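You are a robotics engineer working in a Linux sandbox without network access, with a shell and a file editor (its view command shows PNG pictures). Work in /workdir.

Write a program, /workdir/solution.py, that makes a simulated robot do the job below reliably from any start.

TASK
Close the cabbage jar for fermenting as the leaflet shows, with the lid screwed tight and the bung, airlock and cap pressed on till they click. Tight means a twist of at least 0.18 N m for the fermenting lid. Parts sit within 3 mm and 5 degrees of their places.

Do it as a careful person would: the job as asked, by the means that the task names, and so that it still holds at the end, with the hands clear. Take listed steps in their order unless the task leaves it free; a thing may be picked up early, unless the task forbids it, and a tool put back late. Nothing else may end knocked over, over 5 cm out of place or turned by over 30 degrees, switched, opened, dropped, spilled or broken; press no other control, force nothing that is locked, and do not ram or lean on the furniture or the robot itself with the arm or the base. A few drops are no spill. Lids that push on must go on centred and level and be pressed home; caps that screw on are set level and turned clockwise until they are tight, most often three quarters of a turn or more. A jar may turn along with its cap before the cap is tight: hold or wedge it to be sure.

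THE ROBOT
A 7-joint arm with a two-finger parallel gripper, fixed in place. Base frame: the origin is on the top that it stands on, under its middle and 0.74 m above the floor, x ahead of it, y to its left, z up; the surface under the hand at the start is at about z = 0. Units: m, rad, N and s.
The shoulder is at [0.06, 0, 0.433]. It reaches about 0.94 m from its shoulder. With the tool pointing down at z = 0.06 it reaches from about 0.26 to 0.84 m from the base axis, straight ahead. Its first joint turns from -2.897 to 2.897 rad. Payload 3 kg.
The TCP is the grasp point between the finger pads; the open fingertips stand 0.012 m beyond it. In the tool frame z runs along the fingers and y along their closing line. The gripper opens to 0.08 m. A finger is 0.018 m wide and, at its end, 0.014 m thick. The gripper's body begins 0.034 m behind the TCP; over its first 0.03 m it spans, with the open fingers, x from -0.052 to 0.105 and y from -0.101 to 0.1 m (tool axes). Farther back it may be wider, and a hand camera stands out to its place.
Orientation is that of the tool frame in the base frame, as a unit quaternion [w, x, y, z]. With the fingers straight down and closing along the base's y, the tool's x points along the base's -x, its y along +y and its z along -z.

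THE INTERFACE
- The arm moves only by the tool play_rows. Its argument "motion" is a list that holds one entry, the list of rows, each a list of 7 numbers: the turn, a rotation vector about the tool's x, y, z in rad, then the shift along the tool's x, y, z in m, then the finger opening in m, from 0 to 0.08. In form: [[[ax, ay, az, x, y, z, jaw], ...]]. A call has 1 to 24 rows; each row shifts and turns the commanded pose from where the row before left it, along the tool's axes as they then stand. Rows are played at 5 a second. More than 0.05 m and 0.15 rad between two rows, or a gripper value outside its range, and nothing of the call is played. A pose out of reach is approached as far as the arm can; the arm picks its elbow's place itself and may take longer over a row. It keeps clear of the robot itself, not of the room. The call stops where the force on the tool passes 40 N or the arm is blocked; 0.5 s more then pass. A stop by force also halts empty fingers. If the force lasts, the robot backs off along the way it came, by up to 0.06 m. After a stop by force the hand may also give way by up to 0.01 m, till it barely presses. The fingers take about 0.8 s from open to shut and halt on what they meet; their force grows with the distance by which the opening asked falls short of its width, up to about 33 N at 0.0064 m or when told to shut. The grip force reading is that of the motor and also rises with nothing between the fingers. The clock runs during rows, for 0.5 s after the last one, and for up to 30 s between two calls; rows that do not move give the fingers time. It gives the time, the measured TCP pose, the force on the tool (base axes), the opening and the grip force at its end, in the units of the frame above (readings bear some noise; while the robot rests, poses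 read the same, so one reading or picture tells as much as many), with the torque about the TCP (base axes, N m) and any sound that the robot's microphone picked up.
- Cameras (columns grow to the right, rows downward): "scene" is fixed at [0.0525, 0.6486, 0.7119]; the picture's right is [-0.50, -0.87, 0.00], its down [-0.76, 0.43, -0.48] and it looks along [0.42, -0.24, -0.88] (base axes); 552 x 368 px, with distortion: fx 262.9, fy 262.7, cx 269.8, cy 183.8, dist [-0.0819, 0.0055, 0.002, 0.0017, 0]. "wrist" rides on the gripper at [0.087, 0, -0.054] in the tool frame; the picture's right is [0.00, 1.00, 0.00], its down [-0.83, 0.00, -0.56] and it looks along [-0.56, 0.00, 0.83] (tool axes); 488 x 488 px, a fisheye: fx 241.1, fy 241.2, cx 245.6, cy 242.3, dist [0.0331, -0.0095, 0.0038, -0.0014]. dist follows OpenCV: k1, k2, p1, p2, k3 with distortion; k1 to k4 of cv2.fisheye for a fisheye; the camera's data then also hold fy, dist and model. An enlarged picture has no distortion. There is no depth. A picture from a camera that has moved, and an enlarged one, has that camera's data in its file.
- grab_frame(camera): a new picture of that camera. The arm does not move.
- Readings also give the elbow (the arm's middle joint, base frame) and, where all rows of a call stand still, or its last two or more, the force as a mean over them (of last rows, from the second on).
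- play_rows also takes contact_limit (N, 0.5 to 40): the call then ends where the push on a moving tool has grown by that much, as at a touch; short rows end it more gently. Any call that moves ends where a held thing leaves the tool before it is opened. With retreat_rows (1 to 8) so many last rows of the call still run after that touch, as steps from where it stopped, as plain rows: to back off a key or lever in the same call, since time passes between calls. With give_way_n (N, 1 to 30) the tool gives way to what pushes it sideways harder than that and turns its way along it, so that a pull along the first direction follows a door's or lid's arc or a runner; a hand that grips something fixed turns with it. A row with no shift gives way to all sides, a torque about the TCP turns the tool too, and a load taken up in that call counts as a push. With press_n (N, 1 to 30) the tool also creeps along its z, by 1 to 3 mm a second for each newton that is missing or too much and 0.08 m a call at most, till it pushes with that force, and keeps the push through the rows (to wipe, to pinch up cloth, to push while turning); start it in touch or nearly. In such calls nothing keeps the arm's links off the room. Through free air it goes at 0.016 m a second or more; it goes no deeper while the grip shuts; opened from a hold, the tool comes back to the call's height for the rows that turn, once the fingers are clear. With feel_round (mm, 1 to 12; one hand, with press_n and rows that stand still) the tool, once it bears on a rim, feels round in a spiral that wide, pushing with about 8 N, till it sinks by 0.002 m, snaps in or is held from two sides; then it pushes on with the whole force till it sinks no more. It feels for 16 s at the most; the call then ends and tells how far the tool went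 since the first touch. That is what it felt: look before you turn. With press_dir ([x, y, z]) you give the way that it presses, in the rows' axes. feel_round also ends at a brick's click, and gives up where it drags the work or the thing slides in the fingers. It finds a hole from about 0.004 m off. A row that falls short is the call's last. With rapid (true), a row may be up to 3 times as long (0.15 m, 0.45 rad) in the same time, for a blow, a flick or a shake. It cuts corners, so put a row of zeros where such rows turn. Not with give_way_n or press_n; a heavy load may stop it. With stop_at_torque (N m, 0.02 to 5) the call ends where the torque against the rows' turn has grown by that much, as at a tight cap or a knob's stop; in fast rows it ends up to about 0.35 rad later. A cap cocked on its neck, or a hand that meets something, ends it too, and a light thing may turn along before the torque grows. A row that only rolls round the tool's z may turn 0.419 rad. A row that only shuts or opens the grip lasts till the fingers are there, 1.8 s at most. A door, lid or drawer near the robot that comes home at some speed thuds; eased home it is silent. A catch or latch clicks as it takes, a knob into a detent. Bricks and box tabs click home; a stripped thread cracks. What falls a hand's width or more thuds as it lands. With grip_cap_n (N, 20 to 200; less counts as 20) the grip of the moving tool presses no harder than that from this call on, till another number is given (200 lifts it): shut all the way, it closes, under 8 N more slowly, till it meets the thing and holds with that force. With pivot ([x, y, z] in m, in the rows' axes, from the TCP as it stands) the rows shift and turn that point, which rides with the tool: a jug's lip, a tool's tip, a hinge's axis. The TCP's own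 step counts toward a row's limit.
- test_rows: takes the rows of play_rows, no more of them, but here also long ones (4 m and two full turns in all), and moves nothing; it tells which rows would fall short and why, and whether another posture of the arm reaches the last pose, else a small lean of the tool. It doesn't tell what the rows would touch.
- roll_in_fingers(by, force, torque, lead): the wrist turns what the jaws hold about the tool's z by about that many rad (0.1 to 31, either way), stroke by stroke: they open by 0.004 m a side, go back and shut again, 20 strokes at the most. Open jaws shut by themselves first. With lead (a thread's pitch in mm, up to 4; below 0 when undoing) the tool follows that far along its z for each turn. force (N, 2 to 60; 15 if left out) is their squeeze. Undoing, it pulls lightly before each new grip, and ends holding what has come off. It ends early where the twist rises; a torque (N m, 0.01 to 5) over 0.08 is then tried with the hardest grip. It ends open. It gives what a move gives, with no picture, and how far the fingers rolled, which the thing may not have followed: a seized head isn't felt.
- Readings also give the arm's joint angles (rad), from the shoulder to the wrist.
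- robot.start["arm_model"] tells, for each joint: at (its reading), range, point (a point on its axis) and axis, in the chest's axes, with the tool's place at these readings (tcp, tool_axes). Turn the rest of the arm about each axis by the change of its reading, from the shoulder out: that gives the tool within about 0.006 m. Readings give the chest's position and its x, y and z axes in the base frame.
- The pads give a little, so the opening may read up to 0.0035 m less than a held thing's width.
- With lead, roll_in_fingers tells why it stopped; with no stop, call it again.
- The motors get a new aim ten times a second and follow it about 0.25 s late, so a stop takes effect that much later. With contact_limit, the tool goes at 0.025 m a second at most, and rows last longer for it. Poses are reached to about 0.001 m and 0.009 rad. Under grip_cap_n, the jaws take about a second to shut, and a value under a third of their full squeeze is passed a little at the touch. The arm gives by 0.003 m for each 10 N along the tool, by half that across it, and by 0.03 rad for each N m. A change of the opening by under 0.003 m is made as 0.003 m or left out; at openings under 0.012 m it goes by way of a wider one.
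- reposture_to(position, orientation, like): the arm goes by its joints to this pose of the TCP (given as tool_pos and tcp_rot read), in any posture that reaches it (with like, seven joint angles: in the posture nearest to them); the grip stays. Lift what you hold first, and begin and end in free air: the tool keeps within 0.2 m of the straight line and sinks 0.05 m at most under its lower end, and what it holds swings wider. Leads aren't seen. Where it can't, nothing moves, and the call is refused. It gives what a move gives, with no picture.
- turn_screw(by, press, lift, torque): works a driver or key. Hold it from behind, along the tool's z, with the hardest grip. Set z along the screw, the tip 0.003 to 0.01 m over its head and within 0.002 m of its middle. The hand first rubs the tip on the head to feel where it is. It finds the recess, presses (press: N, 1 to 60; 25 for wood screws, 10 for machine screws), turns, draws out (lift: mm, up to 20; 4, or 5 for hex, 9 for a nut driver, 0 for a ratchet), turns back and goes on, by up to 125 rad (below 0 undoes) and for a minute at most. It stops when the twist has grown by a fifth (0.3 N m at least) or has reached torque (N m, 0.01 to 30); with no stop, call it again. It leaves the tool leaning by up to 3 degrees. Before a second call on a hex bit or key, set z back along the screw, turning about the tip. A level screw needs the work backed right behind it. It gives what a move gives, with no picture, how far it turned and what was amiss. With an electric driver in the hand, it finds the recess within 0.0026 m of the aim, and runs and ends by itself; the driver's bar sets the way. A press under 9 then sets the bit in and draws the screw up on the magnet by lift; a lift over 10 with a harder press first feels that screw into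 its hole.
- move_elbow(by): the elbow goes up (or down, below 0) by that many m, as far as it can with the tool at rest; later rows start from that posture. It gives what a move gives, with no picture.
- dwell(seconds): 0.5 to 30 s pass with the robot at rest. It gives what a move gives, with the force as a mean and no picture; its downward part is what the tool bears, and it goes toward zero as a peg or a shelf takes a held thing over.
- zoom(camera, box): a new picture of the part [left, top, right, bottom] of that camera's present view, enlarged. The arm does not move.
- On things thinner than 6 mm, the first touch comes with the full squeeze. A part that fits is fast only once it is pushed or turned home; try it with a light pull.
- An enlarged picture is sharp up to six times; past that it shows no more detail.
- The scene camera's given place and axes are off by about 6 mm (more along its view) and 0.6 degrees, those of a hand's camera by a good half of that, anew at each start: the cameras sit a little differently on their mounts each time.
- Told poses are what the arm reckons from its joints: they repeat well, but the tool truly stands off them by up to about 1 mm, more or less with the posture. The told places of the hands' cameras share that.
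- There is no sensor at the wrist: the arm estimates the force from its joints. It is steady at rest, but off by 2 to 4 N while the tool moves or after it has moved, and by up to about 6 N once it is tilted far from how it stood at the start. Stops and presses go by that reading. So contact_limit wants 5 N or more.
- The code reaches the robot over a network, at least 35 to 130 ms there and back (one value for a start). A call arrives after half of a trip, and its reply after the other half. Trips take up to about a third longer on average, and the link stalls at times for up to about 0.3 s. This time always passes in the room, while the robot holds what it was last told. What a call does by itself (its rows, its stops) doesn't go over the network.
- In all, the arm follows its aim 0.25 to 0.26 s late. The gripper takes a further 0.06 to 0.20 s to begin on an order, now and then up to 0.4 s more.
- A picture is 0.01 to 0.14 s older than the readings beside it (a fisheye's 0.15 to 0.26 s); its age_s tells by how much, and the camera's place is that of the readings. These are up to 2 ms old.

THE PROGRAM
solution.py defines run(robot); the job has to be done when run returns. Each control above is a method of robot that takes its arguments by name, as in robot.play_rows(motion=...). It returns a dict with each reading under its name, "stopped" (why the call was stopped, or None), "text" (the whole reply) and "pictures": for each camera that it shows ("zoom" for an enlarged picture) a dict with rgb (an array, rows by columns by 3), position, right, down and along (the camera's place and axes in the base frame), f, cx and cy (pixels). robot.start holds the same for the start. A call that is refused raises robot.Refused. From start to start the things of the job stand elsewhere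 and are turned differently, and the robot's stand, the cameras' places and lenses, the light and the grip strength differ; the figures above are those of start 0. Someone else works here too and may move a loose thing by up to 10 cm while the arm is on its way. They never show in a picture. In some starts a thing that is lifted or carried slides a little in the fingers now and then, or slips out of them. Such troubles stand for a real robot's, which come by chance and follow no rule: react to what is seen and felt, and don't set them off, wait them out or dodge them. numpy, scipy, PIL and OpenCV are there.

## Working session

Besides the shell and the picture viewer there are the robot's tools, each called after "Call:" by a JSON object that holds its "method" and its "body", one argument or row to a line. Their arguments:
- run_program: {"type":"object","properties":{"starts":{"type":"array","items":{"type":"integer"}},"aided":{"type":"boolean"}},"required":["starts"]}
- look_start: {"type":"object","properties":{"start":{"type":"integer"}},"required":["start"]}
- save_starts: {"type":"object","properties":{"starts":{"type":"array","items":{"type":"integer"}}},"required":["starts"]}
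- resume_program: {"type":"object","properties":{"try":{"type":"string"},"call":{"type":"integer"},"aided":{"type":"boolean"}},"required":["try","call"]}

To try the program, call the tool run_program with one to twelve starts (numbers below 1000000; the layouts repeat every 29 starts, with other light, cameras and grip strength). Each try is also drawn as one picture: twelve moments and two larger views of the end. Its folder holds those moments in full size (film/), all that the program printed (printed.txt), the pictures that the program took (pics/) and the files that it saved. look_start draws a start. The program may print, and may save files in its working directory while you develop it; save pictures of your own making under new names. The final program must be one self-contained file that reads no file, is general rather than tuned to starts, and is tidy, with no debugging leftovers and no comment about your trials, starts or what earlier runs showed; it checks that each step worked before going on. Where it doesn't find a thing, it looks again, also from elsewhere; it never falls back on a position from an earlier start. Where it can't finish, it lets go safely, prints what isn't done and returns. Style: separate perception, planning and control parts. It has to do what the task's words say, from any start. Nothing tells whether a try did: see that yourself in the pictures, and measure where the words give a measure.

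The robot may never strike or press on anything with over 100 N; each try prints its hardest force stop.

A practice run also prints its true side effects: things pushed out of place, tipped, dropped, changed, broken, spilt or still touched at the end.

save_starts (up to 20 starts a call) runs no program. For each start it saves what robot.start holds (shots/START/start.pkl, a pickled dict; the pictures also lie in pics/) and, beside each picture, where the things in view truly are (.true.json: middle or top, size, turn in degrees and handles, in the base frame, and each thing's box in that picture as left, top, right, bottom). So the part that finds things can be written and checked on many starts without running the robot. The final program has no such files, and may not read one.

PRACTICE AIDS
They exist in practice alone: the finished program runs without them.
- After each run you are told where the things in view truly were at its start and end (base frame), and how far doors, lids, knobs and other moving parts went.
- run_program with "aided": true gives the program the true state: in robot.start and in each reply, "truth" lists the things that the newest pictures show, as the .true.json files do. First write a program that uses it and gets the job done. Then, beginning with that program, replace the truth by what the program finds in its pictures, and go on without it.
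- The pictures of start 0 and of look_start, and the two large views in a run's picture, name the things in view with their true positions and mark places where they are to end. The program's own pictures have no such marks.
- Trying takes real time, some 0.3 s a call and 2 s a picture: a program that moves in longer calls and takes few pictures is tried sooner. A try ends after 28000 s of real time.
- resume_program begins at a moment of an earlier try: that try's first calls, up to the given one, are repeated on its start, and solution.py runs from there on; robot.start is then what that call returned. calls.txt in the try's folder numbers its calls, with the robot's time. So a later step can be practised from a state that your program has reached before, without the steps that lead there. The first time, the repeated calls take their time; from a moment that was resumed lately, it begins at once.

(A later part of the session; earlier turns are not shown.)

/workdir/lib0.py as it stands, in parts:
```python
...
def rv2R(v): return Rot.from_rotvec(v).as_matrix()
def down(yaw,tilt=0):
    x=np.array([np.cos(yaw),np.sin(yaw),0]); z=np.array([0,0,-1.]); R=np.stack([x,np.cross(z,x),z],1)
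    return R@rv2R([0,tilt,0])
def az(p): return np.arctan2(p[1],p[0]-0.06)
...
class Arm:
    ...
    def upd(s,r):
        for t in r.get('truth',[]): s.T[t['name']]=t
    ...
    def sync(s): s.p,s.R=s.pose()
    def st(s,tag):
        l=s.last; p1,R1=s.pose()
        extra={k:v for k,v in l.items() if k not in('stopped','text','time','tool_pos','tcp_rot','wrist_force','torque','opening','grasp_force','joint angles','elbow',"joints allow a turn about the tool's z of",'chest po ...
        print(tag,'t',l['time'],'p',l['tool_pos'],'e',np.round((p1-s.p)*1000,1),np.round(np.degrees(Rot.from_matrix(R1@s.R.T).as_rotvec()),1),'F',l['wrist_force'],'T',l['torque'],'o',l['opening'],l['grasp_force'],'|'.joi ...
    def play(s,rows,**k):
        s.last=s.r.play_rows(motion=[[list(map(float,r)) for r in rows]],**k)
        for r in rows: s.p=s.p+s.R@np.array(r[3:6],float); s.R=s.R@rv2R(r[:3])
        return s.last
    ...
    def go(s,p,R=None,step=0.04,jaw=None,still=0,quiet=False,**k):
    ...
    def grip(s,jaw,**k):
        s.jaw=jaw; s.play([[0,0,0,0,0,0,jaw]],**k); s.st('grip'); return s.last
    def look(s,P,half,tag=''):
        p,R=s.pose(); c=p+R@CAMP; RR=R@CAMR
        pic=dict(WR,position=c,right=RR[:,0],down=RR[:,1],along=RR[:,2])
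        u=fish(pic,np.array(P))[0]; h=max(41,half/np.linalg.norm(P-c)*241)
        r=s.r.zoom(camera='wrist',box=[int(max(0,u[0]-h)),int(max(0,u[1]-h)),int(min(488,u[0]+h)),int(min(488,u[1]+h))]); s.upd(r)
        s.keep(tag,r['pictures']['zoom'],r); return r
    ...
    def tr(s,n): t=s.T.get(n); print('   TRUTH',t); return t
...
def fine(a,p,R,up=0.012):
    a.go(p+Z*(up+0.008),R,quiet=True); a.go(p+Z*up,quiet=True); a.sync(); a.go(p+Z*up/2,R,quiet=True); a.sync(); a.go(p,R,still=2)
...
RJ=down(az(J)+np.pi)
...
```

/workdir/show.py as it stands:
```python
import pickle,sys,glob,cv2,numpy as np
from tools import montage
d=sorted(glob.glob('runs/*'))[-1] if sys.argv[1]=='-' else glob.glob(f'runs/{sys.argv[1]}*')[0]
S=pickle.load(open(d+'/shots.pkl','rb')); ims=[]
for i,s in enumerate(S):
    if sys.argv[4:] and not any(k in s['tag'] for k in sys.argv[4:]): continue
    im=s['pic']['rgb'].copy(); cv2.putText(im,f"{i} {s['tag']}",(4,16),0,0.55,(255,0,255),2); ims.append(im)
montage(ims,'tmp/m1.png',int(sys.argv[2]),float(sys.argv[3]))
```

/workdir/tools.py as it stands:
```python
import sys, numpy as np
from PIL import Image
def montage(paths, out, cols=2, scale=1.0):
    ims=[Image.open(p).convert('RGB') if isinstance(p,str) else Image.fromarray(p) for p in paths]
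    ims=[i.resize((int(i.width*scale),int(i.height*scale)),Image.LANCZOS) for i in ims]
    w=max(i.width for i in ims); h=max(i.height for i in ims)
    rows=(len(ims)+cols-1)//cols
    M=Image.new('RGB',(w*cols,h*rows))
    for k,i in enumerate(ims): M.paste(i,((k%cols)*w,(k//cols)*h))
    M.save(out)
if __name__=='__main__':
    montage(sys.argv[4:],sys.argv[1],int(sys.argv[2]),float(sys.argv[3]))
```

Call:
{"method": "resume_program", "body": {
  "try": "019_start13",
  "call": 16,
  "aided": true
}}

```text
start 13: the program ran to its end; ended at 40 s after 12 calls; force stops 0; side effects: kr bung is still touched; picture: runs/020_start13/film.png
truly, at the start (base frame, m): follower disc middle [0.487, -0.353, 0.025], turned -88.0 degrees; stoneware weight middle [0.778, -0.138, 0.02], turned -135.0 degrees; rim seal middle [0.526, -0.121, 0.006], turned 115.0 degrees; airlock bell middle [0.191, -0.236, 0.016], turned 126.0 degrees; fermenting lid middle [0.65, -0.352, 0.021], turned 87.0 degrees; rubber bung middle [0.126, -0.364, 0.011], turned -21.0 degrees; airlock middle [0.181, -0.357, 0.017], turned -150.0 degrees; airlock cap middle [-0.069, -0.36, 0.008], turned 46.0 degrees
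truly, at the end (base frame, m): follower disc middle [0.487, -0.353, 0.025], turned -88.0 degrees; stoneware weight middle [0.778, -0.138, 0.02], turned -135.0 degrees; rim seal middle [0.526, -0.121, 0.006], turned 115.0 degrees; airlock bell middle [0.191, -0.236, 0.016], turned 126.0 degrees; fermenting lid middle [0.652, -0.353, 0.021], turned 91.0 degrees; rubber bung middle [0.653, -0.354, 0.049], turned 100.0 degrees; airlock middle [0.181, -0.357, 0.017], turned -150.0 degrees; airlock cap middle [-0.069, -0.36, 0.008], turned 46.0 degrees; kraut mixing bowl middle [0.89, -0.56, 0.063], turned -180.0 degrees; cabbage jar middle [0.36, -0.255, 0.079], turned -180.0 degrees; leaflet middle [0.346, -0.537, 0.133], turned 175.0 degrees
go t 30.2 p [0.6511, -0.3519, 0.0713] e [-0.3  0.3 -0.7] [ 0.3  0.  -0.4] F [1.3, -0.1, 0.1] T [-0.1, 0.05, 0.01] o 0.0239 40.8 mean force: [1.38, 0.08, -0.26] 
   TRUTH {'name': 'rubber bung', 'centre': [0.649, -0.352, 0.057], 'size': [0.025, 0.025, 0.021], 'yaw': 102.0, 'tilt': 0, 'foot_top_z': [0.047, 0.068]}
go t 31.4 p [0.651, -0.3517, 0.0666] e [-0.4  0.5  6.6] [ 0.3  0.  -0.4] F [0.8, -0.1, 1.2] T [-0.04, 0.02, -0.14] o 0.0239 41.0 stopped in row 1: the force on the tool changed by as much as was asked; the commanded pose now lies on the row's line, as far along as the tool got ['stopped in row 1']
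   TRUTH {'name': 'rubber bung', 'centre': [0.65, -0.352, 0.053], 'size': [0.025, 0.025, 0.021], 'yaw': 101.0, 'tilt': 2, 'foot_top_z': [0.041, 0.064]}
press 8 t 33.6 p [0.6525, -0.3528, 0.066] e [ 1.5 -1.1 -0.6] [-0.  -0.1 -0. ] F [-0.3, 3.2, 7.7] T [-0.24, 0.19, -0.07] o 0.0239 40.3 mean force: [-0.52, 1.36, 6.75] 
press 12 t 35.8 p [0.6531, -0.353, 0.0644] e [ 0.6 -0.2 -1.6] [-0.1 -0.1 -0. ] F [-0.5, 1.5, 12.2] T [-0.06, 0.26, -0.08] o 0.0239 40.5 mean force: [-0.26, 1.73, 10.56] 
press 16 t 38.0 p [0.6533, -0.3531, 0.0643] e [ 0.2 -0.1 -0.1] [ 0.1 -0.   0. ] F [-2.2, 2.5, 16.1] T [-0.05, 0.32, -0.09] o 0.0239 40.7 mean force: [-2.1, 2.45, 15.67] 
press 25 t 40.2 p [0.6559, -0.3548, 0.0625] e [ 2.6 -1.7 -1.8] [-0.2 -0.4 -0. ] F [0.2, 0.2, 24.2] T [0.08, 0.12, -0.12] o 0.0239 40.6 mean force: [-1.85, 1.17, 22.94] 
   TRUTH {'name': 'rubber bung', 'centre': [0.653, -0.354, 0.049], 'size': [0.025, 0.025, 0.021], 'yaw': 100.0, 'tilt': 9, 'foot_top_z': [0.036, 0.062]}
   TRUTH {'name': 'fermenting lid', 'centre': [0.652, -0.353, 0.021], 'size': [0.095, 0.095, 0.042], 'yaw': 91.0, 'tilt': 0, 'foot_top_z': [0.0, 0.042]}
```

```bash
cd /workdir; cat > body.py <<'E'
def run(robot):
    a=Arm(robot); a.jaw=0.0
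    n='rubber bung'
    L=np.array([0.6522,-0.3524,0]); R=down(az(L)+np.pi)
    fine(a,L+Z*0.072,R); a.look(L+Z*0.05,0.04,'bung hover'); a.tr(n)
    a.go(L+Z*0.060,R,contact_limit=5); a.look(L+Z*0.05,0.04,'bung in'); a.tr(n)
    a.grip(0.04); a.go(L+Z*0.09,still=2);  a.look(L+Z*0.05,0.04,'bung let go'); a.tr(n)
    a.grip(0); L[0]=0.6504; a.go(L+Z*0.072,R)
    for f in (8,12,16,25):
        a.play([[0,0,0,0,0,0,a.jaw]]*8,press_n=f); a.st('press %d'%f); a.sync()
    a.go(L+Z*0.1,still=2); a.look(L+Z*0.05,0.04,'bung down'); a.tr(n); a.tr('fermenting lid')
E
cat lib0.py body.py > solution.py
```

```text
(no output)
```

Call:
{"method": "resume_program", "body": {
  "try": "019_start13",
  "call": 16,
  "aided": true
}}

```text
start 13: the program ran to its end; ended at 46 s after 18 calls; force stops 1, the hardest at 40 N; side effects: none; picture: runs/021_start13/film.png
truly, at the start (base frame, m): follower disc middle [0.487, -0.353, 0.025], turned -88.0 degrees; stoneware weight middle [0.778, -0.138, 0.02], turned -135.0 degrees; rim seal middle [0.526, -0.121, 0.006], turned 115.0 degrees; airlock bell middle [0.191, -0.236, 0.016], turned 126.0 degrees; fermenting lid middle [0.65, -0.352, 0.021], turned 87.0 degrees; rubber bung middle [0.126, -0.364, 0.011], turned -21.0 degrees; airlock middle [0.181, -0.357, 0.017], turned -150.0 degrees; airlock cap middle [-0.069, -0.36, 0.008], turned 46.0 degrees
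truly, at the end (base frame, m): follower disc middle [0.487, -0.353, 0.025], turned -88.0 degrees; stoneware weight middle [0.778, -0.138, 0.02], turned -135.0 degrees; rim seal middle [0.526, -0.121, 0.006], turned 115.0 degrees; airlock bell middle [0.191, -0.236, 0.016], turned 126.0 degrees; fermenting lid middle [0.809, -0.331, 0.021], turned 115.0 degrees; rubber bung middle [0.716, -0.282, 0.011], turned 50.0 degrees; airlock middle [0.181, -0.357, 0.017], turned -150.0 degrees; airlock cap middle [-0.069, -0.36, 0.008], turned 46.0 degrees; cabbage jar middle [0.36, -0.255, 0.079], turned -180.0 degrees; kraut mixing bowl middle [0.89, -0.56, 0.063], turned -180.0 degrees; leaflet middle [0.346, -0.537, 0.133], turned 175.0 degrees

   TRUTH {'name': 'rubber bung', 'centre': [0.65, -0.353, 0.053], 'size': [0.025, 0.025, 0.021], 'yaw': 102.0, 'tilt': 2, 'foot_top_z': [0.041, 0.064]}
grip t 32.5 p [0.652, -0.3532, 0.0667] e [-0.1  0.  -0.1] [0.  0.1 0. ] F [-0.1, 0.4, -0.3] T [-0.07, -0.02, -0.1] o 0.0399 0.1 mean force: [-0.13, 0.37, -0.1] 
go t 33.7 p [0.6525, -0.3524, 0.0899] e [ 0.3  0.  -0.1] [0. 0. 0.] F [1.6, 2.5, -1.9] T [-0.27, 0.1, -0.17] o 0.0399 0.1 mean force: [1.1, 1.73, -1.51] 
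   TRUTH {'name': 'rubber bung', 'centre': [0.651, -0.353, 0.05], 'size': [0.025, 0.025, 0.021], 'yaw': 95.0, 'tilt': 32, 'foot_top_z': [0.032, 0.067]}
grip t 35.0 p [0.6524, -0.3525, 0.0897] e [ 0.2 -0.1 -0.3] [0.  0.1 0. ] F [1.6, 2.5, -1.9] T [-0.27, 0.09, -0.17] o 0.0 33.3 mean force: [1.58, 2.51, -1.93] 
go t 36.0 p [0.6515, -0.3514, 0.0763] e [1.1 1.  4.3] [ 0.2  0.2 -0.2] F [0.3, -0.9, -2.4] T [0.06, -0.06, 0.0] o 0.0 0.1 stops so far: 1, the hardest at 40 N|stopped in row 1: the force on the tool passed its limit at 40 N (the readings are from after the stop); the commanded pose is now the measured one ['stops so far', 'stopped in row 1']
press 8 t 38.1 p [0.6508, -0.352, 0.0454] e [ -0.7  -0.6 -30.9] [0. 0. 0.] F [0.4, -0.9, 0.7] T [0.0, 0.03, -0.04] o 0.0 0.1 mean force: [0.71, -0.56, -0.8]|stops so far: 1, the hardest at 40 N ['stops so far']
press 12 t 40.3 p [0.6506, -0.3522, 0.0118] e [ -0.2  -0.2 -33.6] [-0.2 -0.2  0. ] F [-6.0, 3.0, 13.7] T [0.11, -0.05, -0.26] o 0.0 0.1 mean force: [-1.19, 0.72, 3.05]|stops so far: 1, the hardest at 40 N ['stops so far']
press 16 t 42.5 p [0.6506, -0.3522, 0.0118] e [0. 0. 0.] [ 0.   0.1 -0. ] F [-8.4, 4.6, 16.8] T [0.11, -0.05, -0.25] o 0.0 0.0 mean force: [-8.14, 4.33, 16.13]|stops so far: 1, the hardest at 40 N ['stops so far']
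press 25 t 44.7 p [0.6506, -0.3522, 0.0118] e [0. 0. 0.] [0. 0. 0.] F [-13.3, 7.4, 25.6] T [0.14, -0.01, -0.24] o 0.0 0.1 mean force: [-12.84, 7.14, 24.72]|stops so far: 1, the hardest at 40 N ['stops so far']
go t 46.3 p [0.6503, -0.3524, 0.0897] e [ -0.1   0.  -10.3] [0.  0.1 0. ] F [-0.6, -0.4, -1.3] T [0.04, 0.09, 0.06] o 0.0 0.1 mean force: [-0.36, -0.34, -1.04]|stops so far: 1, the hardest at 40 N ['stops so far']
   TRUTH {'name': 'rubber bung', 'centre': [0.716, -0.282, 0.011], 'size': [0.025, 0.025, 0.021], 'yaw': 50.0, 'tilt': 180, 'foot_top_z': [0.0, 0.021]}
   TRUTH {'name': 'fermenting lid', 'centre': [0.809, -0.331, 0.021], 'size': [0.095, 0.095, 0.042], 'yaw': 115.0, 'tilt': 0, 'foot_top_z': [0.0, 0.042]}
```

```bash
cd /workdir; head -4 runs/021_start13/printed.txt | cut -c1-250; python3 show.py - 3 1.3 hover in let
```

```text
go t 30.0 p [0.6524, -0.3531, 0.0714] e [ 0.2 -0.7 -0.6] [-0.  -0.1 -0.2] F [1.7, 0.1, -0.4] T [-0.21, 0.15, -0.04] o 0.0239 40.1 mean force: [1.31, 0.24, -0.63] 
   TRUTH {'name': 'rubber bung', 'centre': [0.651, -0.353, 0.057], 'size': [0.025, 0.025, 0.021], 'yaw': 102.0, 'tilt': 0, 'foot_top_z': [0.047, 0.068]}
go t 31.2 p [0.6521, -0.3532, 0.0668] e [-0.1 -0.8  6.8] [-0.  -0.1 -0.2] F [-0.2, 0.5, 0.5] T [-0.07, -0.01, -0.11] o 0.0239 40.4 stopped in row 1: the force on the tool changed by as much as was asked; the commanded pose now lies on the row's line,
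   TRUTH {'name': 'rubber bung', 'centre': [0.65, -0.353, 0.053], 'size': [0.025, 0.025, 0.021], 'yaw': 102.0, 'tilt': 2, 'foot_top_z': [0.041, 0.064]}
```

View /workdir/tmp/m1.png

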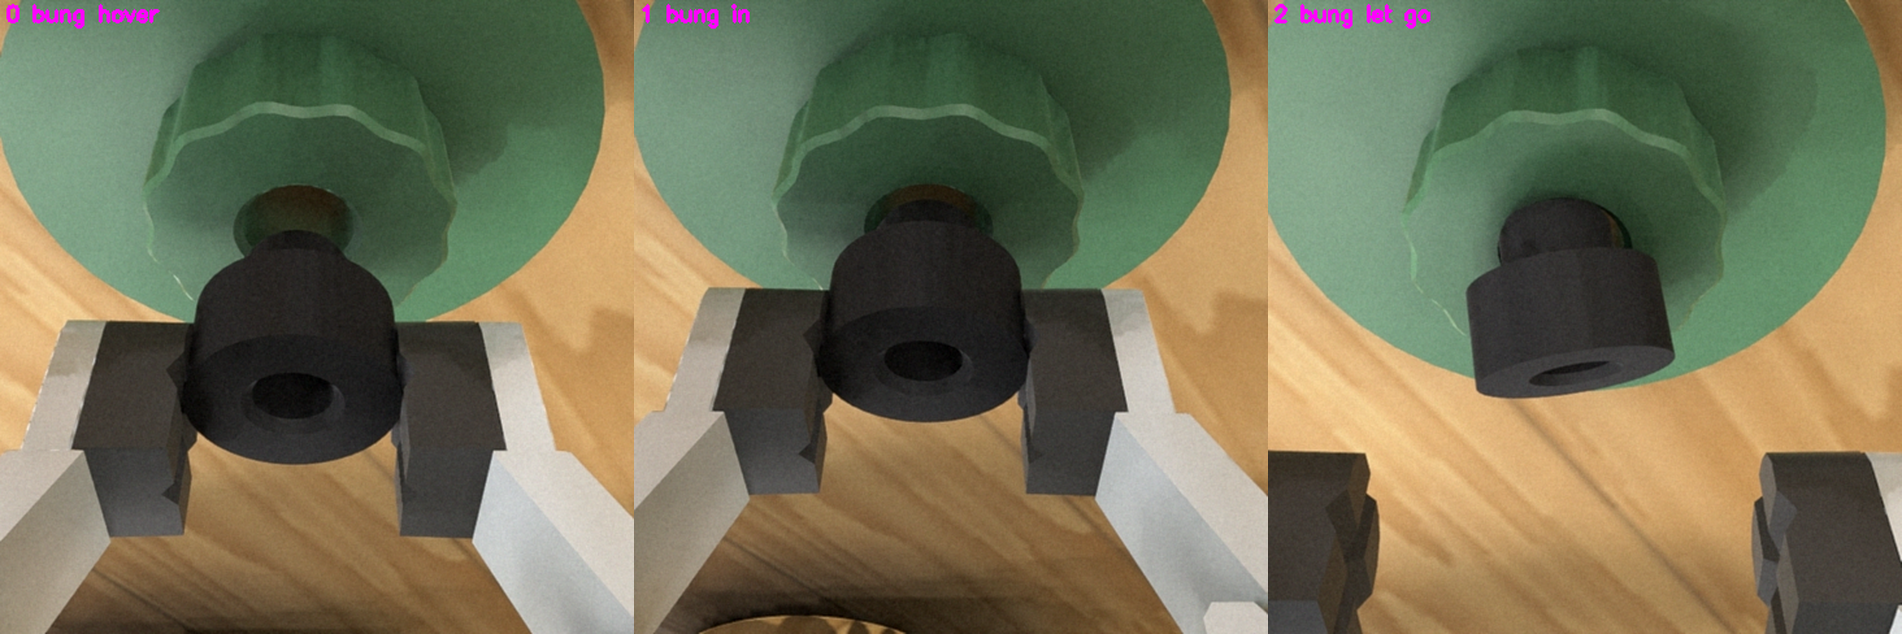

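```bash
cd /workdir; cat > body.py <<'E'
def run(robot):
    a=Arm(robot); a.jaw=0.0
    n='rubber bung'
    L=np.array([0.6518,-0.3522,0]); R=down(az(L)+np.pi)
    fine(a,L+Z*0.069,R); a.look(L+Z*0.05,0.04,'bung hover'); a.tr(n)
    a.play([[0,0,0,0,0,0,a.jaw]]*10,press_n=14,feel_round=3); a.st('feel'); a.sync()
    a.look(L+Z*0.05,0.04,'bung down'); a.tr(n); a.tr('fermenting lid')
    for f in (16,20):
        a.play([[0,0,0,0,0,0,a.jaw]]*8,press_n=f); a.st('press %d'%f); a.sync()
    a.look(L+Z*0.05,0.04,'bung down'); a.tr(n); a.tr('fermenting lid')
E
cat lib0.py body.py > solution.py
```

```text
(no output)
```

Call:
{"method": "resume_program", "body": {
  "try": "019_start13",
  "call": 16,
  "aided": true
}}

```text
start 13: the program ran to its end; ended at 52 s after 10 calls; force stops 0; side effects: kr bung is still touched; picture: runs/022_start13/film.png
truly, at the start (base frame, m): follower disc middle [0.487, -0.353, 0.025], turned -88.0 degrees; stoneware weight middle [0.778, -0.138, 0.02], turned -135.0 degrees; rim seal middle [0.526, -0.121, 0.006], turned 115.0 degrees; airlock bell middle [0.191, -0.236, 0.016], turned 126.0 degrees; fermenting lid middle [0.65, -0.352, 0.021], turned 87.0 degrees; rubber bung middle [0.126, -0.364, 0.011], turned -21.0 degrees; airlock middle [0.181, -0.357, 0.017], turned -150.0 degrees; airlock cap middle [-0.069, -0.36, 0.008], turned 46.0 degrees
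truly, at the end (base frame, m): follower disc middle [0.487, -0.353, 0.025], turned -88.0 degrees; stoneware weight middle [0.778, -0.138, 0.02], turned -135.0 degrees; rim seal middle [0.526, -0.121, 0.006], turned 115.0 degrees; airlock bell middle [0.191, -0.236, 0.016], turned 126.0 degrees; fermenting lid middle [0.65, -0.355, 0.021], turned 99.0 degrees; rubber bung middle [0.65, -0.355, 0.044], turned 102.0 degrees; airlock middle [0.181, -0.357, 0.017], turned -150.0 degrees; airlock cap middle [-0.069, -0.36, 0.008], turned 46.0 degrees; cabbage jar middle [0.36, -0.255, 0.079], turned -180.0 degrees; kraut mixing bowl middle [0.89, -0.56, 0.063], turned -180.0 degrees; leaflet middle [0.346, -0.537, 0.133], turned 175.0 degrees
go t 30.2 p [0.6522, -0.3517, 0.0686] e [ 0.4  0.5 -0.4] [ 0.1 -0.   0.2] F [2.2, 1.2, -0.4] T [-0.28, 0.26, -0.13] o 0.0239 40.1 mean force: [1.31, 0.13, -0.56] 
   TRUTH {'name': 'rubber bung', 'centre': [0.651, -0.352, 0.055], 'size': [0.025, 0.025, 0.021], 'yaw': 102.0, 'tilt': 0, 'foot_top_z': [0.044, 0.065]}
feel t 47.5 p [0.6515, -0.3554, 0.0615] e [-0.3 -3.2 -7.5] [ 0.  -0.3  0.4] F [1.7, -0.3, 6.1] T [0.03, -0.15, -0.11] o 0.0239 41.0 mean force: [0.13, -0.01, 6.09]|the tool went since the first touch: [-0.0013, -0.0025, -0.0052] ['the tool went since the first touch']
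   TRUTH {'name': 'rubber bung', 'centre': [0.65, -0.355, 0.047], 'size': [0.025, 0.025, 0.021], 'yaw': 102.0, 'tilt': 0, 'foot_top_z': [0.037, 0.058]}
   TRUTH {'name': 'fermenting lid', 'centre': [0.65, -0.355, 0.021], 'size': [0.095, 0.095, 0.042], 'yaw': 99.0, 'tilt': 0, 'foot_top_z': [0.0, 0.042]}
press 16 t 49.8 p [0.6515, -0.3554, 0.0615] e [0. 0. 0.] [-0.1  0.  -0.1] F [-2.2, 0.8, 15.9] T [0.05, -0.01, -0.13] o 0.0239 40.3 mean force: [-1.97, 0.81, 14.98] 
press 20 t 51.9 p [0.6518, -0.3555, 0.0576] e [ 0.3 -0.1 -3.9] [-0.1 -0.1 -0. ] F [-3.9, 2.3, 19.7] T [0.01, -0.08, -0.05] o 0.0239 40.3 mean force: [-3.25, 1.84, 18.51]|heard: snap ['heard']
   TRUTH {'name': 'rubber bung', 'centre': [0.65, -0.355, 0.044], 'size': [0.025, 0.025, 0.021], 'yaw': 102.0, 'tilt': 0, 'foot_top_z': [0.033, 0.054]}
   TRUTH {'name': 'fermenting lid', 'centre': [0.65, -0.355, 0.021], 'size': [0.095, 0.095, 0.042], 'yaw': 99.0, 'tilt': 0, 'foot_top_z': [0.0, 0.042]}
```

```bash
cd /workdir; cat > body.py <<'E'
def run(robot):
    a=Arm(robot); a.jaw=0.0
    n='rubber bung'; J2=np.array([0.3603,-0.2548,0]); a.grip(0)
    for k,yaw in enumerate((0,0.26,0.52,0.8)):
        R=RJ@rv2R([0,0,yaw])
        fine(a,J2+Z*0.199,R); 
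        a.go(J2+Z*0.1865,R,contact_limit=6,still=2); a.look(J+Z*0.18,0.04,'bung down'); a.tr(n)
        a.go(J2+Z*0.21,R,quiet=True)
E
cat lib0.py body.py > solution.py
```

```text
(no output)
```

Call:
{"method": "resume_program", "body": {
  "try": "013_start13",
  "call": 139,
  "aided": true
}}

```text
start 13: the program ran to its end; ended at 217 s after 29 calls; force stops 0; side effects: kr bung is still touched; picture: runs/023_start13/film.png
truly, at the start (base frame, m): follower disc middle [0.487, -0.353, 0.025], turned -88.0 degrees; stoneware weight middle [0.778, -0.138, 0.02], turned -135.0 degrees; rim seal middle [0.526, -0.121, 0.006], turned 115.0 degrees; airlock bell middle [0.191, -0.236, 0.016], turned 126.0 degrees; fermenting lid middle [0.65, -0.352, 0.021], turned 87.0 degrees; rubber bung middle [0.126, -0.364, 0.011], turned -21.0 degrees; airlock middle [0.181, -0.357, 0.017], turned -150.0 degrees; airlock cap middle [-0.069, -0.36, 0.008], turned 46.0 degrees
truly, at the end (base frame, m): airlock bell middle [0.191, -0.236, 0.016], turned 126.0 degrees; fermenting lid middle [0.36, -0.255, 0.151], turned -119.0 degrees; rubber bung middle [0.359, -0.255, 0.198], turned 43.0 degrees; airlock middle [0.181, -0.357, 0.017], turned -150.0 degrees; airlock cap middle [-0.069, -0.36, 0.008], turned 46.0 degrees; cabbage jar middle [0.36, -0.255, 0.079], turned 175.0 degrees; leaflet middle [0.346, -0.537, 0.133], turned 175.0 degrees; drying block middle [0.03, -0.24, 0.011], turned -180.0 degrees
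grip t 193.9 p [0.3595, -0.255, 0.2003] e [ 0.   0.1 -0.1] [0. 0. 0.] F [-0.3, 0.6, -1.3] T [-0.16, -0.07, -0.03] o 0.0239 40.9 mean force: [-0.31, 0.55, -1.29] 
go t 197.4 p [0.3597, -0.2544, 0.199] e [-0.6  0.4  0. ] [0.2 0.2 0. ] F [2.2, 0.3, -1.3] T [-0.07, 0.14, -0.13] o 0.0239 40.5 mean force: [2.11, 0.5, -1.36] 
go t 198.9 p [0.3601, -0.254, 0.1863] e [-0.2  0.8 -0.2] [-0.1  0.   0.1] F [1.7, 0.4, -1.0] T [-0.11, 0.25, -0.08] o 0.0239 40.4 mean force: [1.5, 0.37, -1.07] 
   TRUTH {'name': 'rubber bung', 'centre': [0.36, -0.255, 0.173], 'size': [0.025, 0.025, 0.021], 'yaw': 92.0, 'tilt': 0, 'foot_top_z': [0.163, 0.184]}
go t 203.6 p [0.3602, -0.2545, 0.1988] e [-0.1  0.3 -0.2] [ 0.1 -0.1  0.1] F [-1.5, -0.3, -0.2] T [-0.11, -0.06, -0.13] o 0.0239 40.8 mean force: [-1.42, 0.27, -0.55] 
go t 204.7 p [0.3611, -0.255, 0.1951] e [ 0.8 -0.2  8.6] [ 0.1 -0.1  0.1] F [0.9, 0.2, -0.9] T [-0.2, -0.03, -0.1] o 0.0239 40.6 stopped in row 1: the force on the tool changed by as much as was asked; the commanded pose now lies on the row's line, as far along as the tool got ['stopped in row 1']
   TRUTH {'name': 'rubber bung', 'centre': [0.361, -0.255, 0.182], 'size': [0.025, 0.025, 0.021], 'yaw': 76.0, 'tilt': 3, 'foot_top_z': [0.171, 0.194]}
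go t 209.3 p [0.3592, -0.2549, 0.198] e [-1.1 -0.1 -1. ] [-0.   0.2 -0.1] F [0.0, -0.3, -2.0] T [-0.12, -0.02, -0.07] o 0.0239 40.6 mean force: [0.18, -0.1, -1.61] 
go t 210.5 p [0.3609, -0.2549, 0.1928] e [ 0.6 -0.1  6.3] [ 0.   0.3 -0.1] F [-0.7, 0.6, -0.7] T [-0.13, -0.12, -0.13] o 0.0239 40.9 stopped in row 2: the force on the tool changed by as much as was asked; the commanded pose now lies on the row's line, as far along as the tool got ['stopped in row 2']
   TRUTH {'name': 'rubber bung', 'centre': [0.36, -0.255, 0.18], 'size': [0.025, 0.025, 0.021], 'yaw': 61.0, 'tilt': 2, 'foot_top_z': [0.169, 0.191]}
go t 215.2 p [0.3603, -0.2546, 0.1985] e [ 0.   0.2 -0.5] [0.1 0.2 0.1] F [-0.4, 0.1, -2.4] T [-0.19, -0.15, -0.14] o 0.0239 40.4 mean force: [0.02, -0.65, -2.05] 
go t 216.4 p [0.3607, -0.2542, 0.195] e [0.4 0.6 8.5] [0.1 0.2 0.1] F [1.0, -0.1, -3.0] T [-0.01, 0.01, -0.1] o 0.0239 40.6 stopped in row 1: the force on the tool changed by as much as was asked; the commanded pose now lies on the row's line, as far along as the tool got ['stopped in row 1']
   TRUTH {'name': 'rubber bung', 'centre': [0.36, -0.255, 0.183], 'size': [0.025, 0.025, 0.021], 'yaw': 43.0, 'tilt': 1, 'foot_top_z': [0.172, 0.193]}
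```

```bash
cd /workdir; cut -c1-300 runs/023_start13/printed.txt | head -5
```

```text
grip t 193.9 p [0.3595, -0.255, 0.2003] e [ 0.   0.1 -0.1] [0. 0. 0.] F [-0.3, 0.6, -1.3] T [-0.16, -0.07, -0.03] o 0.0239 40.9 mean force: [-0.31, 0.55, -1.29] 
go t 197.4 p [0.3597, -0.2544, 0.199] e [-0.6  0.4  0. ] [0.2 0.2 0. ] F [2.2, 0.3, -1.3] T [-0.07, 0.14, -0.13] o 0.0239 40.5 mean force: [2.11, 0.5, -1.36] 
go t 198.9 p [0.3601, -0.254, 0.1863] e [-0.2  0.8 -0.2] [-0.1  0.   0.1] F [1.7, 0.4, -1.0] T [-0.11, 0.25, -0.08] o 0.0239 40.4 mean force: [1.5, 0.37, -1.07] 
   TRUTH {'name': 'rubber bung', 'centre': [0.36, -0.255, 0.173], 'size': [0.025, 0.025, 0.021], 'yaw': 92.0, 'tilt': 0, 'foot_top_z': [0.163, 0.184]}
go t 203.6 p [0.3602, -0.2545, 0.1988] e [-0.1  0.3 -0.2] [ 0.1 -0.1  0.1] F [-1.5, -0.3, -0.2] T [-0.11, -0.06, -0.13] o 0.0239 40.8 mean force: [-1.42, 0.27, -0.55] 
```

```bash
cd /workdir; cat > body.py <<'E'
def run(robot):
    a=Arm(robot); a.jaw=0.0
    n='rubber bung'; J2=np.array([0.3601,-0.2545,0]); a.grip(0)
    for k,yaw in enumerate((-2.6,-1.3,0.5)):
        R=RJ@rv2R([0,0,yaw])
        a.go(J2+Z*0.21,RJ,quiet=True)
        fine(a,J2+Z*0.1975,R); 
        a.play([[0,0,0,0,0,0,a.jaw]]*10,press_n=12,feel_round=2); a.st('feel'); a.sync()
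        a.look(J+Z*0.18,0.04,'bung down'); a.tr(n)
        for f in (14,24):
            a.play([[0,0,0,0,0,0,a.jaw]]*8,press_n=f); a.st('press %d'%f); a.sync()
        if 'heard' in a.last: break
        a.go(a.p+Z*0.03,R,quiet=True)
E
cat lib0.py body.py > solution.py
```

```text
(no output)
```

Call:
{"method": "resume_program", "body": {
  "try": "013_start13",
  "call": 139,
  "aided": true
}}

```text
start 13: the program ran to its end; ended at 256 s after 20 calls; force stops 0; side effects: kr bung is still touched; picture: runs/024_start13/film.png
truly, at the start (base frame, m): follower disc middle [0.487, -0.353, 0.025], turned -88.0 degrees; stoneware weight middle [0.778, -0.138, 0.02], turned -135.0 degrees; rim seal middle [0.526, -0.121, 0.006], turned 115.0 degrees; airlock bell middle [0.191, -0.236, 0.016], turned 126.0 degrees; fermenting lid middle [0.65, -0.352, 0.021], turned 87.0 degrees; rubber bung middle [0.126, -0.364, 0.011], turned -21.0 degrees; airlock middle [0.181, -0.357, 0.017], turned -150.0 degrees; airlock cap middle [-0.069, -0.36, 0.008], turned 46.0 degrees
truly, at the end (base frame, m): follower disc middle [0.36, -0.255, 0.119], turned -91.0 degrees; airlock bell middle [0.191, -0.236, 0.016], turned 126.0 degrees; fermenting lid middle [0.36, -0.255, 0.151], turned -118.0 degrees; rubber bung middle [0.36, -0.255, 0.173], turned 160.0 degrees; airlock middle [0.181, -0.357, 0.017], turned -150.0 degrees; airlock cap middle [-0.069, -0.36, 0.008], turned 46.0 degrees; cabbage jar middle [0.36, -0.255, 0.079], turned 175.0 degrees; leaflet middle [0.346, -0.537, 0.133], turned 175.0 degrees; drying block middle [0.03, -0.24, 0.011], turned -180.0 degrees
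grip t 193.9 p [0.3595, -0.255, 0.2003] e [ 0.   0.1 -0.1] [0. 0. 0.] F [-0.3, 0.6, -1.3] T [-0.16, -0.07, -0.03] o 0.0239 40.9 mean force: [-0.31, 0.55, -1.29] 
go t 202.1 p [0.3601, -0.2542, 0.1973] e [ 0.   0.3 -0.2] [ 0.2  0.3 -0.1] F [-0.5, 0.9, -0.9] T [-0.15, -0.06, -0.13] o 0.0239 40.1 mean force: [-0.41, 0.92, -1.1] 
feel t 219.6 p [0.3604, -0.2546, 0.1895] e [ 0.3 -0.1 -8. ] [0.1 0.2 0.9] F [-0.3, 3.0, 2.0] T [-0.18, 0.04, -0.09] o 0.0239 40.0 mean force: [-0.2, -0.25, 5.97]|the tool went since the first touch: [0.0001, 0.0, -0.0035] ['the tool went since the first touch']
   TRUTH {'name': 'rubber bung', 'centre': [0.36, -0.255, 0.177], 'size': [0.025, 0.025, 0.021], 'yaw': -122.0, 'tilt': 0, 'foot_top_z': [0.166, 0.187]}
press 14 t 221.9 p [0.3605, -0.2548, 0.1861] e [ 0.1 -0.2 -3.4] [ 0.2 -0.1 -1. ] F [-3.8, 6.8, 15.2] T [-0.02, -0.06, -0.06] o 0.0239 40.7 mean force: [-3.28, 5.82, 12.17]|heard: snap ['heard']
press 24 t 224.1 p [0.3605, -0.2548, 0.1861] e [0. 0. 0.] [-0.2 -0.   0. ] F [-6.3, 5.8, 24.6] T [-0.06, 0.06, 0.01] o 0.0239 39.5 mean force: [-6.16, 5.78, 23.86] 
go t 224.9 p [0.3609, -0.2554, 0.2105] e [ 0.4 -0.6 -5.6] [-0.3  0.2 -0.1] F [0.5, 1.4, -2.9] T [-0.28, 0.02, -0.17] o 0.0239 39.8 heard: pop ['heard']
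go t 234.6 p [0.3601, -0.2543, 0.1974] e [ 0.   0.2 -0.1] [0.  0.  0.1] F [1.3, 0.8, -1.2] T [-0.19, 0.31, -0.04] o 0.0239 40.3 mean force: [1.07, 0.73, -1.38] 
feel t 251.8 p [0.3606, -0.2546, 0.1924] e [ 0.5 -0.1 -5.1] [ 0.1 -0.4 -0.3] F [3.6, 1.6, 5.6] T [-0.24, -0.16, -0.06] o 0.0239 39.9 mean force: [0.4, 1.19, 6.45]|the tool went since the first touch: [-0.0001, 0.0002, -0.0021] ['the tool went since the first touch']
   TRUTH {'name': 'rubber bung', 'centre': [0.36, -0.255, 0.18], 'size': [0.025, 0.025, 0.021], 'yaw': 161.0, 'tilt': 1, 'foot_top_z': [0.169, 0.191]}
press 14 t 254.0 p [0.3607, -0.2548, 0.1921] e [ 0.1 -0.2 -0.3] [ 0.   0.4 -0.9] F [1.1, 4.4, 15.0] T [-0.37, -0.05, -0.1] o 0.0239 40.1 mean force: [1.33, 3.88, 14.03] 
press 24 t 256.2 p [0.3603, -0.2548, 0.1857] e [-0.4  0.  -6.4] [ 0.1 -0.2 -0.1] F [-0.8, 2.9, 27.2] T [-0.08, 0.14, -0.1] o 0.0239 40.5 mean force: [0.5, 3.43, 19.96]|heard: snap ['heard']
```

```bash
cd /workdir; cut -c1-300 runs/024_start13/printed.txt | head -8
```

```text
grip t 193.9 p [0.3595, -0.255, 0.2003] e [ 0.   0.1 -0.1] [0. 0. 0.] F [-0.3, 0.6, -1.3] T [-0.16, -0.07, -0.03] o 0.0239 40.9 mean force: [-0.31, 0.55, -1.29] 
go t 202.1 p [0.3601, -0.2542, 0.1973] e [ 0.   0.3 -0.2] [ 0.2  0.3 -0.1] F [-0.5, 0.9, -0.9] T [-0.15, -0.06, -0.13] o 0.0239 40.1 mean force: [-0.41, 0.92, -1.1] 
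feel t 219.6 p [0.3604, -0.2546, 0.1895] e [ 0.3 -0.1 -8. ] [0.1 0.2 0.9] F [-0.3, 3.0, 2.0] T [-0.18, 0.04, -0.09] o 0.0239 40.0 mean force: [-0.2, -0.25, 5.97]|the tool went since the first touch: [0.0001, 0.0, -0.0035] ['the tool went since the first touch']
   TRUTH {'name': 'rubber bung', 'centre': [0.36, -0.255, 0.177], 'size': [0.025, 0.025, 0.021], 'yaw': -122.0, 'tilt': 0, 'foot_top_z': [0.166, 0.187]}
press 14 t 221.9 p [0.3605, -0.2548, 0.1861] e [ 0.1 -0.2 -3.4] [ 0.2 -0.1 -1. ] F [-3.8, 6.8, 15.2] T [-0.02, -0.06, -0.06] o 0.0239 40.7 mean force: [-3.28, 5.82, 12.17]|heard: snap ['heard']
press 24 t 224.1 p [0.3605, -0.2548, 0.1861] e [0. 0. 0.] [-0.2 -0.   0. ] F [-6.3, 5.8, 24.6] T [-0.06, 0.06, 0.01] o 0.0239 39.5 mean force: [-6.16, 5.78, 23.86] 
go t 224.9 p [0.3609, -0.2554, 0.2105] e [ 0.4 -0.6 -5.6] [-0.3  0.2 -0.1] F [0.5, 1.4, -2.9] T [-0.28, 0.02, -0.17] o 0.0239 39.8 heard: pop ['heard']
go t 234.6 p [0.3601, -0.2543, 0.1974] e [ 0.   0.2 -0.1] [0.  0.  0.1] F [1.3, 0.8, -1.2] T [-0.19, 0.31, -0.04] o 0.0239 40.3 mean force: [1.07, 0.73, -1.38] 
```

```bash
cd /workdir; cat > body.py <<'E'
def run(robot):
    a=Arm(robot); a.jaw=0.0
    n='rubber bung'; J2=np.array([0.3603,-0.2546,0]); a.grip(0)
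    a.st=lambda t:None
    for yaw in range(-120,75,10):
        R=RJ@rv2R([0,0,np.radians(yaw)])
        a.go(J2+Z*0.205,R,quiet=True); a.sync(); a.go(J2+Z*0.201,R); a.sync(); a.go(J2+Z*0.1975,R,still=2)
        out=[np.round((np.array(a.last['tool_pos'])-J2)[:2]*1000,1).tolist()]
        for f in (7,7,12,17,24):
            a.play([[0,0,0,0,0,0,a.jaw]]*7,press_n=f); a.sync(); out.append((f,round(a.p[2]*1000,1),a.last.get('heard','')))
        r=robot.zoom(camera='wrist',box=[200,250,290,340]); a.upd(r); t=a.T[n]
        a.go(a.p+Z*0.025,R,quiet=True); a.sync()
        print(yaw,'rel',(t['yaw']-a.T['fermenting lid']['yaw'])%360,t['tilt'],t['foot_top_z'][0],out,a.last.get('heard',''))
E
cat lib0.py body.py > solution.py
```

```text
(no output)
```

Call:
{"method": "resume_program", "body": {
  "try": "013_start13",
  "call": 139,
  "aided": true
}}

```text
start 13: the program ran to its end; ended at 472 s after 201 calls; force stops 0; side effects: kr bung is still touched; picture: runs/025_start13/film.png
truly, at the start (base frame, m): follower disc middle [0.487, -0.353, 0.025], turned -88.0 degrees; stoneware weight middle [0.778, -0.138, 0.02], turned -135.0 degrees; rim seal middle [0.526, -0.121, 0.006], turned 115.0 degrees; airlock bell middle [0.191, -0.236, 0.016], turned 126.0 degrees; fermenting lid middle [0.65, -0.352, 0.021], turned 87.0 degrees; rubber bung middle [0.126, -0.364, 0.011], turned -21.0 degrees; airlock middle [0.181, -0.357, 0.017], turned -150.0 degrees; airlock cap middle [-0.069, -0.36, 0.008], turned 46.0 degrees
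truly, at the end (base frame, m): follower disc middle [0.358, -0.252, 0.119], turned -149.0 degrees; airlock bell middle [0.191, -0.236, 0.016], turned 126.0 degrees; fermenting lid middle [0.36, -0.255, 0.151], turned -118.0 degrees; rubber bung middle [0.361, -0.254, 0.193], turned 3.0 degrees; airlock middle [0.181, -0.357, 0.017], turned -150.0 degrees; airlock cap middle [-0.069, -0.36, 0.008], turned 46.0 degrees; cabbage jar middle [0.36, -0.255, 0.079], turned 175.0 degrees; leaflet middle [0.346, -0.537, 0.133], turned 175.0 degrees; drying block middle [0.03, -0.24, 0.011], turned -180.0 degrees
, 0.5], (7, np.float64(188.6), ''), (7, np.float64(184.1), ''), (12, np.float64(184.1), ''), (17, np.float64(184.1), ''), (24, np.float64(184.1), '')] 
-50 rel 237.0 3 0.163 [[0.2, 0.2], (7, np.float64(186.9), ''), (7, np.float64(183.8), ''), (12, np.float64(183.8), ''), (17, np.float64(183.8), ''), (24, np.float64(183.8), '')] 
-40 rel 228.0 3 0.163 [[0.5, 0.0], (7, np.float64(184.0), ''), (7, np.float64(184.0), ''), (12, np.float64(184.0), ''), (17, np.float64(184.0), ''), (24, np.float64(184.0), '')] 
-30 rel 219.0 1 0.163 [[0.0, -0.2], (7, np.float64(184.8), ''), (7, np.float64(183.9), ''), (12, np.float64(183.9), ''), (17, np.float64(183.9), ''), (24, np.float64(183.9), '')] 
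-20 rel 209.0 1 0.163 [[0.0, 0.1], (7, np.float64(184.3), ''), (7, np.float64(184.1), ''), (12, np.float64(184.1), ''), (17, np.float64(184.1), ''), (24, np.float64(184.1), '')] 
-10 rel 194.0 1 0.169 [[-0.2, -0.4], (7, np.float64(191.5), ''), (7, np.float64(191.6), ''), (12, np.float64(191.6), ''), (17, np.float64(191.4), ''), (24, np.float64(190.0), '')] 
0 rel 184.0 1 0.163 [[0.2, -0.3], (7, np.float64(189.8), ''), (7, np.float64(189.5), ''), (12, np.float64(188.3), ''), (17, np.float64(184.0), 'snap'), (24, np.float64(184.0), '')] pop
10 rel 173.0 2 0.163 [[-0.3, 0.1], (7, np.float64(190.0), ''), (7, np.float64(190.0), ''), (12, np.float64(189.8), ''), (17, np.float64(188.2), ''), (24, np.float64(183.9), 'snap')] pop
20 rel 168.0 2 0.169 [[0.1, -0.1], (7, np.float64(192.0), ''), (7, np.float64(192.0), ''), (12, np.float64(191.4), ''), (17, np.float64(190.2), ''), (24, np.float64(190.1), '')] 
30 rel 167.0 0 0.163 [[-0.2, 0.2], (7, np.float64(190.9), ''), (7, np.float64(187.1), 'snap'), (12, np.float64(187.1), ''), (17, np.float64(187.1), ''), (24, np.float64(186.9), '')] pop
40 rel 152.0 0 0.163 [[0.4, 0.1], (7, np.float64(187.7), ''), (7, np.float64(187.6), ''), (12, np.float64(187.6), ''), (17, np.float64(187.5), ''), (24, np.float64(187.5), '')] 
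50 rel 142.0 0 0.163 [[-0.2, 0.5], (7, np.float64(187.5), ''), (7, np.float64(187.5), ''), (12, np.float64(187.5), ''), (17, np.float64(187.5), ''), (24, np.float64(187.4), '')] 
60 rel 131.0 0 0.163 [[-0.2, 0.3], (7, np.float64(187.1), ''), (7, np.float64(187.1), ''), (12, np.float64(187.1), ''), (17, np.float64(187.1), ''), (24, np.float64(187.0), '')] 
70 rel 121.0 0 0.163 [[0.2, 0.2], (7, np.float64(187.2), ''), (7, np.float64(187.2), ''), (12, np.float64(187.2), ''), (17, np.float64(187.0), ''), (24, np.float64(187.0), '')]
```

```bash
cd /workdir; sed 's/np.float64//g' runs/025_start13/printed.txt | cut -c1-220
```

```text
grip t 193.9 p [0.3595, -0.255, 0.2003] e [ 0.   0.1 -0.1] [0. 0. 0.] F [-0.3, 0.6, -1.3] T [-0.16, -0.07, -0.03] o 0.0239 40.9 mean force: [-0.31, 0.55, -1.29] 
-120 rel 331.0 0 0.163 [[0.1, -0.1], (7, (186.3), ''), (7, (186.3), ''), (12, (186.2), ''), (17, (186.2), ''), (24, (186.2), '')] 
-110 rel 321.0 0 0.163 [[0.4, -0.2], (7, (186.1), ''), (7, (186.1), ''), (12, (186.1), ''), (17, (186.1), ''), (24, (186.0), '')] 
-100 rel 311.0 0 0.163 [[0.0, 0.4], (7, (186.1), ''), (7, (186.1), ''), (12, (186.1), ''), (17, (186.1), ''), (24, (186.1), '')] 
-90 rel 301.0 0 0.163 [[0.2, 0.6], (7, (185.9), ''), (7, (185.9), ''), (12, (185.9), ''), (17, (185.9), ''), (24, (185.9), '')] 
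-80 rel 272.0 1 0.163 [[-0.1, -0.3], (7, (190.4), ''), (7, (190.4), ''), (12, (190.2), ''), (17, (186.0), ''), (24, (184.7), 'snap')] pop
-70 rel 262.0 0 0.163 [[0.1, 0.8], (7, (191.1), ''), (7, (191.1), ''), (12, (191.0), ''), (17, (190.9), ''), (24, (184.6), 'snap')] pop
-60 rel 247.0 3 0.163 [[0.3, 0.5], (7, (188.6), ''), (7, (184.1), ''), (12, (184.1), ''), (17, (184.1), ''), (24, (184.1), '')] 
-50 rel 237.0 3 0.163 [[0.2, 0.2], (7, (186.9), ''), (7, (183.8), ''), (12, (183.8), ''), (17, (183.8), ''), (24, (183.8), '')] 
-40 rel 228.0 3 0.163 [[0.5, 0.0], (7, (184.0), ''), (7, (184.0), ''), (12, (184.0), ''), (17, (184.0), ''), (24, (184.0), '')] 
-30 rel 219.0 1 0.163 [[0.0, -0.2], (7, (184.8), ''), (7, (183.9), ''), (12, (183.9), ''), (17, (183.9), ''), (24, (183.9), '')] 
-20 rel 209.0 1 0.163 [[0.0, 0.1], (7, (184.3), ''), (7, (184.1), ''), (12, (184.1), ''), (17, (184.1), ''), (24, (184.1), '')] 
-10 rel 194.0 1 0.169 [[-0.2, -0.4], (7, (191.5), ''), (7, (191.6), ''), (12, (191.6), ''), (17, (191.4), ''), (24, (190.0), '')] 
0 rel 184.0 1 0.163 [[0.2, -0.3], (7, (189.8), ''), (7, (189.5), ''), (12, (188.3), ''), (17, (184.0), 'snap'), (24, (184.0), '')] pop
10 rel 173.0 2 0.163 [[-0.3, 0.1], (7, (190.0), ''), (7, (190.0), ''), (12, (189.8), ''), (17, (188.2), ''), (24, (183.9), 'snap')] pop
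20 rel 168.0 2 0.169 [[0.1, -0.1], (7, (192.0), ''), (7, (192.0), ''), (12, (191.4), ''), (17, (190.2), ''), (24, (190.1), '')] 
30 rel 167.0 0 0.163 [[-0.2, 0.2], (7, (190.9), ''), (7, (187.1), 'snap'), (12, (187.1), ''), (17, (187.1), ''), (24, (186.9), '')] pop
40 rel 152.0 0 0.163 [[0.4, 0.1], (7, (187.7), ''), (7, (187.6), ''), (12, (187.6), ''), (17, (187.5), ''), (24, (187.5), '')] 
50 rel 142.0 0 0.163 [[-0.2, 0.5], (7, (187.5), ''), (7, (187.5), ''), (12, (187.5), ''), (17, (187.5), ''), (24, (187.4), '')] 
60 rel 131.0 0 0.163 [[-0.2, 0.3], (7, (187.1), ''), (7, (187.1), ''), (12, (187.1), ''), (17, (187.1), ''), (24, (187.0), '')] 
70 rel 121.0 0 0.163 [[0.2, 0.2], (7, (187.2), ''), (7, (187.2), ''), (12, (187.2), ''), (17, (187.0), ''), (24, (187.0), '')] 
```

```bash
cd /workdir; cat > body.py <<'E'
def run(robot):
    a=Arm(robot); a.jaw=0.0
    n='rubber bung'; J2=np.array([0.3603,-0.2546,0]); a.grip(0)
    def rep(t):
        r=robot.zoom(camera='wrist',box=[200,250,290,340]); a.upd(r); b=a.T[n]; l=a.last
        print(t,'z',l['tool_pos'],'F',l['mean force'] if 'mean force' in l else l['wrist_force'],'rel',(b['yaw']-a.T['fermenting lid']['yaw'])%360,'tilt',b['tilt'],b['foot_top_z'][0],l.get('heard',''),l['stopped'] or '')
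    a.play([[0,0,0,0,0,0,a.jaw]]*12,press_n=8); a.sync(); rep('in')
    for k in range(8):
        a.play([[0,0,-0.04,0,0,0,a.jaw]]*6,press_n=20); a.sync(); rep('twist')
        if 'heard' in a.last: break
E
cat lib0.py body.py > solution.py
```

```text
(no output)
```

Call:
{"method": "resume_program", "body": {
  "try": "013_start13",
  "call": 139,
  "aided": true
}}

```text
start 13: the program ran to its end; ended at 212 s after 19 calls; force stops 0; side effects: kr lid is still touched; kr bung is still touched; picture: runs/026_start13/film.png
truly, at the start (base frame, m): follower disc middle [0.487, -0.353, 0.025], turned -88.0 degrees; stoneware weight middle [0.778, -0.138, 0.02], turned -135.0 degrees; rim seal middle [0.526, -0.121, 0.006], turned 115.0 degrees; airlock bell middle [0.191, -0.236, 0.016], turned 126.0 degrees; fermenting lid middle [0.65, -0.352, 0.021], turned 87.0 degrees; rubber bung middle [0.126, -0.364, 0.011], turned -21.0 degrees; airlock middle [0.181, -0.357, 0.017], turned -150.0 degrees; airlock cap middle [-0.069, -0.36, 0.008], turned 46.0 degrees
truly, at the end (base frame, m): follower disc middle [0.36, -0.255, 0.12], turned -91.0 degrees; airlock bell middle [0.191, -0.236, 0.016], turned 126.0 degrees; fermenting lid middle [0.36, -0.255, 0.152], turned -47.0 degrees; rubber bung middle [0.361, -0.255, 0.174], turned -177.0 degrees; airlock middle [0.181, -0.357, 0.017], turned -150.0 degrees; airlock cap middle [-0.069, -0.36, 0.008], turned 46.0 degrees; cabbage jar middle [0.36, -0.255, 0.079], turned 175.0 degrees; leaflet middle [0.346, -0.537, 0.133], turned 175.0 degrees; drying block middle [0.03, -0.24, 0.011], turned -180.0 degrees
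grip t 193.9 p [0.3595, -0.255, 0.2003] e [ 0.   0.1 -0.1] [0. 0. 0.] F [-0.3, 0.6, -1.3] T [-0.16, -0.07, -0.03] o 0.0239 40.9 mean force: [-0.31, 0.55, -1.29] 
in z [0.3603, -0.255, 0.1861] F [-0.81, 1.91, 4.52] rel 211.0 tilt 0 0.163  
twist z [0.3607, -0.2555, 0.1851] F [-0.1, 5.3, 18.8] rel 218.0 tilt 0 0.163  
twist z [0.3623, -0.2554, 0.1841] F [5.9, 3.3, 17.4] rel 220.0 tilt 0 0.163  
twist z [0.3627, -0.255, 0.1841] F [2.5, 7.3, 24.0] rel 230.0 tilt 0 0.163  
twist z [0.3627, -0.2545, 0.1844] F [5.5, 6.4, 16.7] rel 230.0 tilt 0 0.163  
twist z [0.3626, -0.254, 0.1846] F [4.1, 9.7, 23.8] rel 231.0 tilt 0 0.163  
twist z [0.3623, -0.2533, 0.1846] F [1.8, 11.0, 17.8] rel 231.0 tilt 0 0.163  
twist z [0.3619, -0.2529, 0.1848] F [1.7, 10.2, 16.4] rel 231.0 tilt 0 0.164  
twist z [0.3615, -0.253, 0.1851] F [-2.5, 12.2, 23.0] rel 230.0 tilt 0 0.164
```

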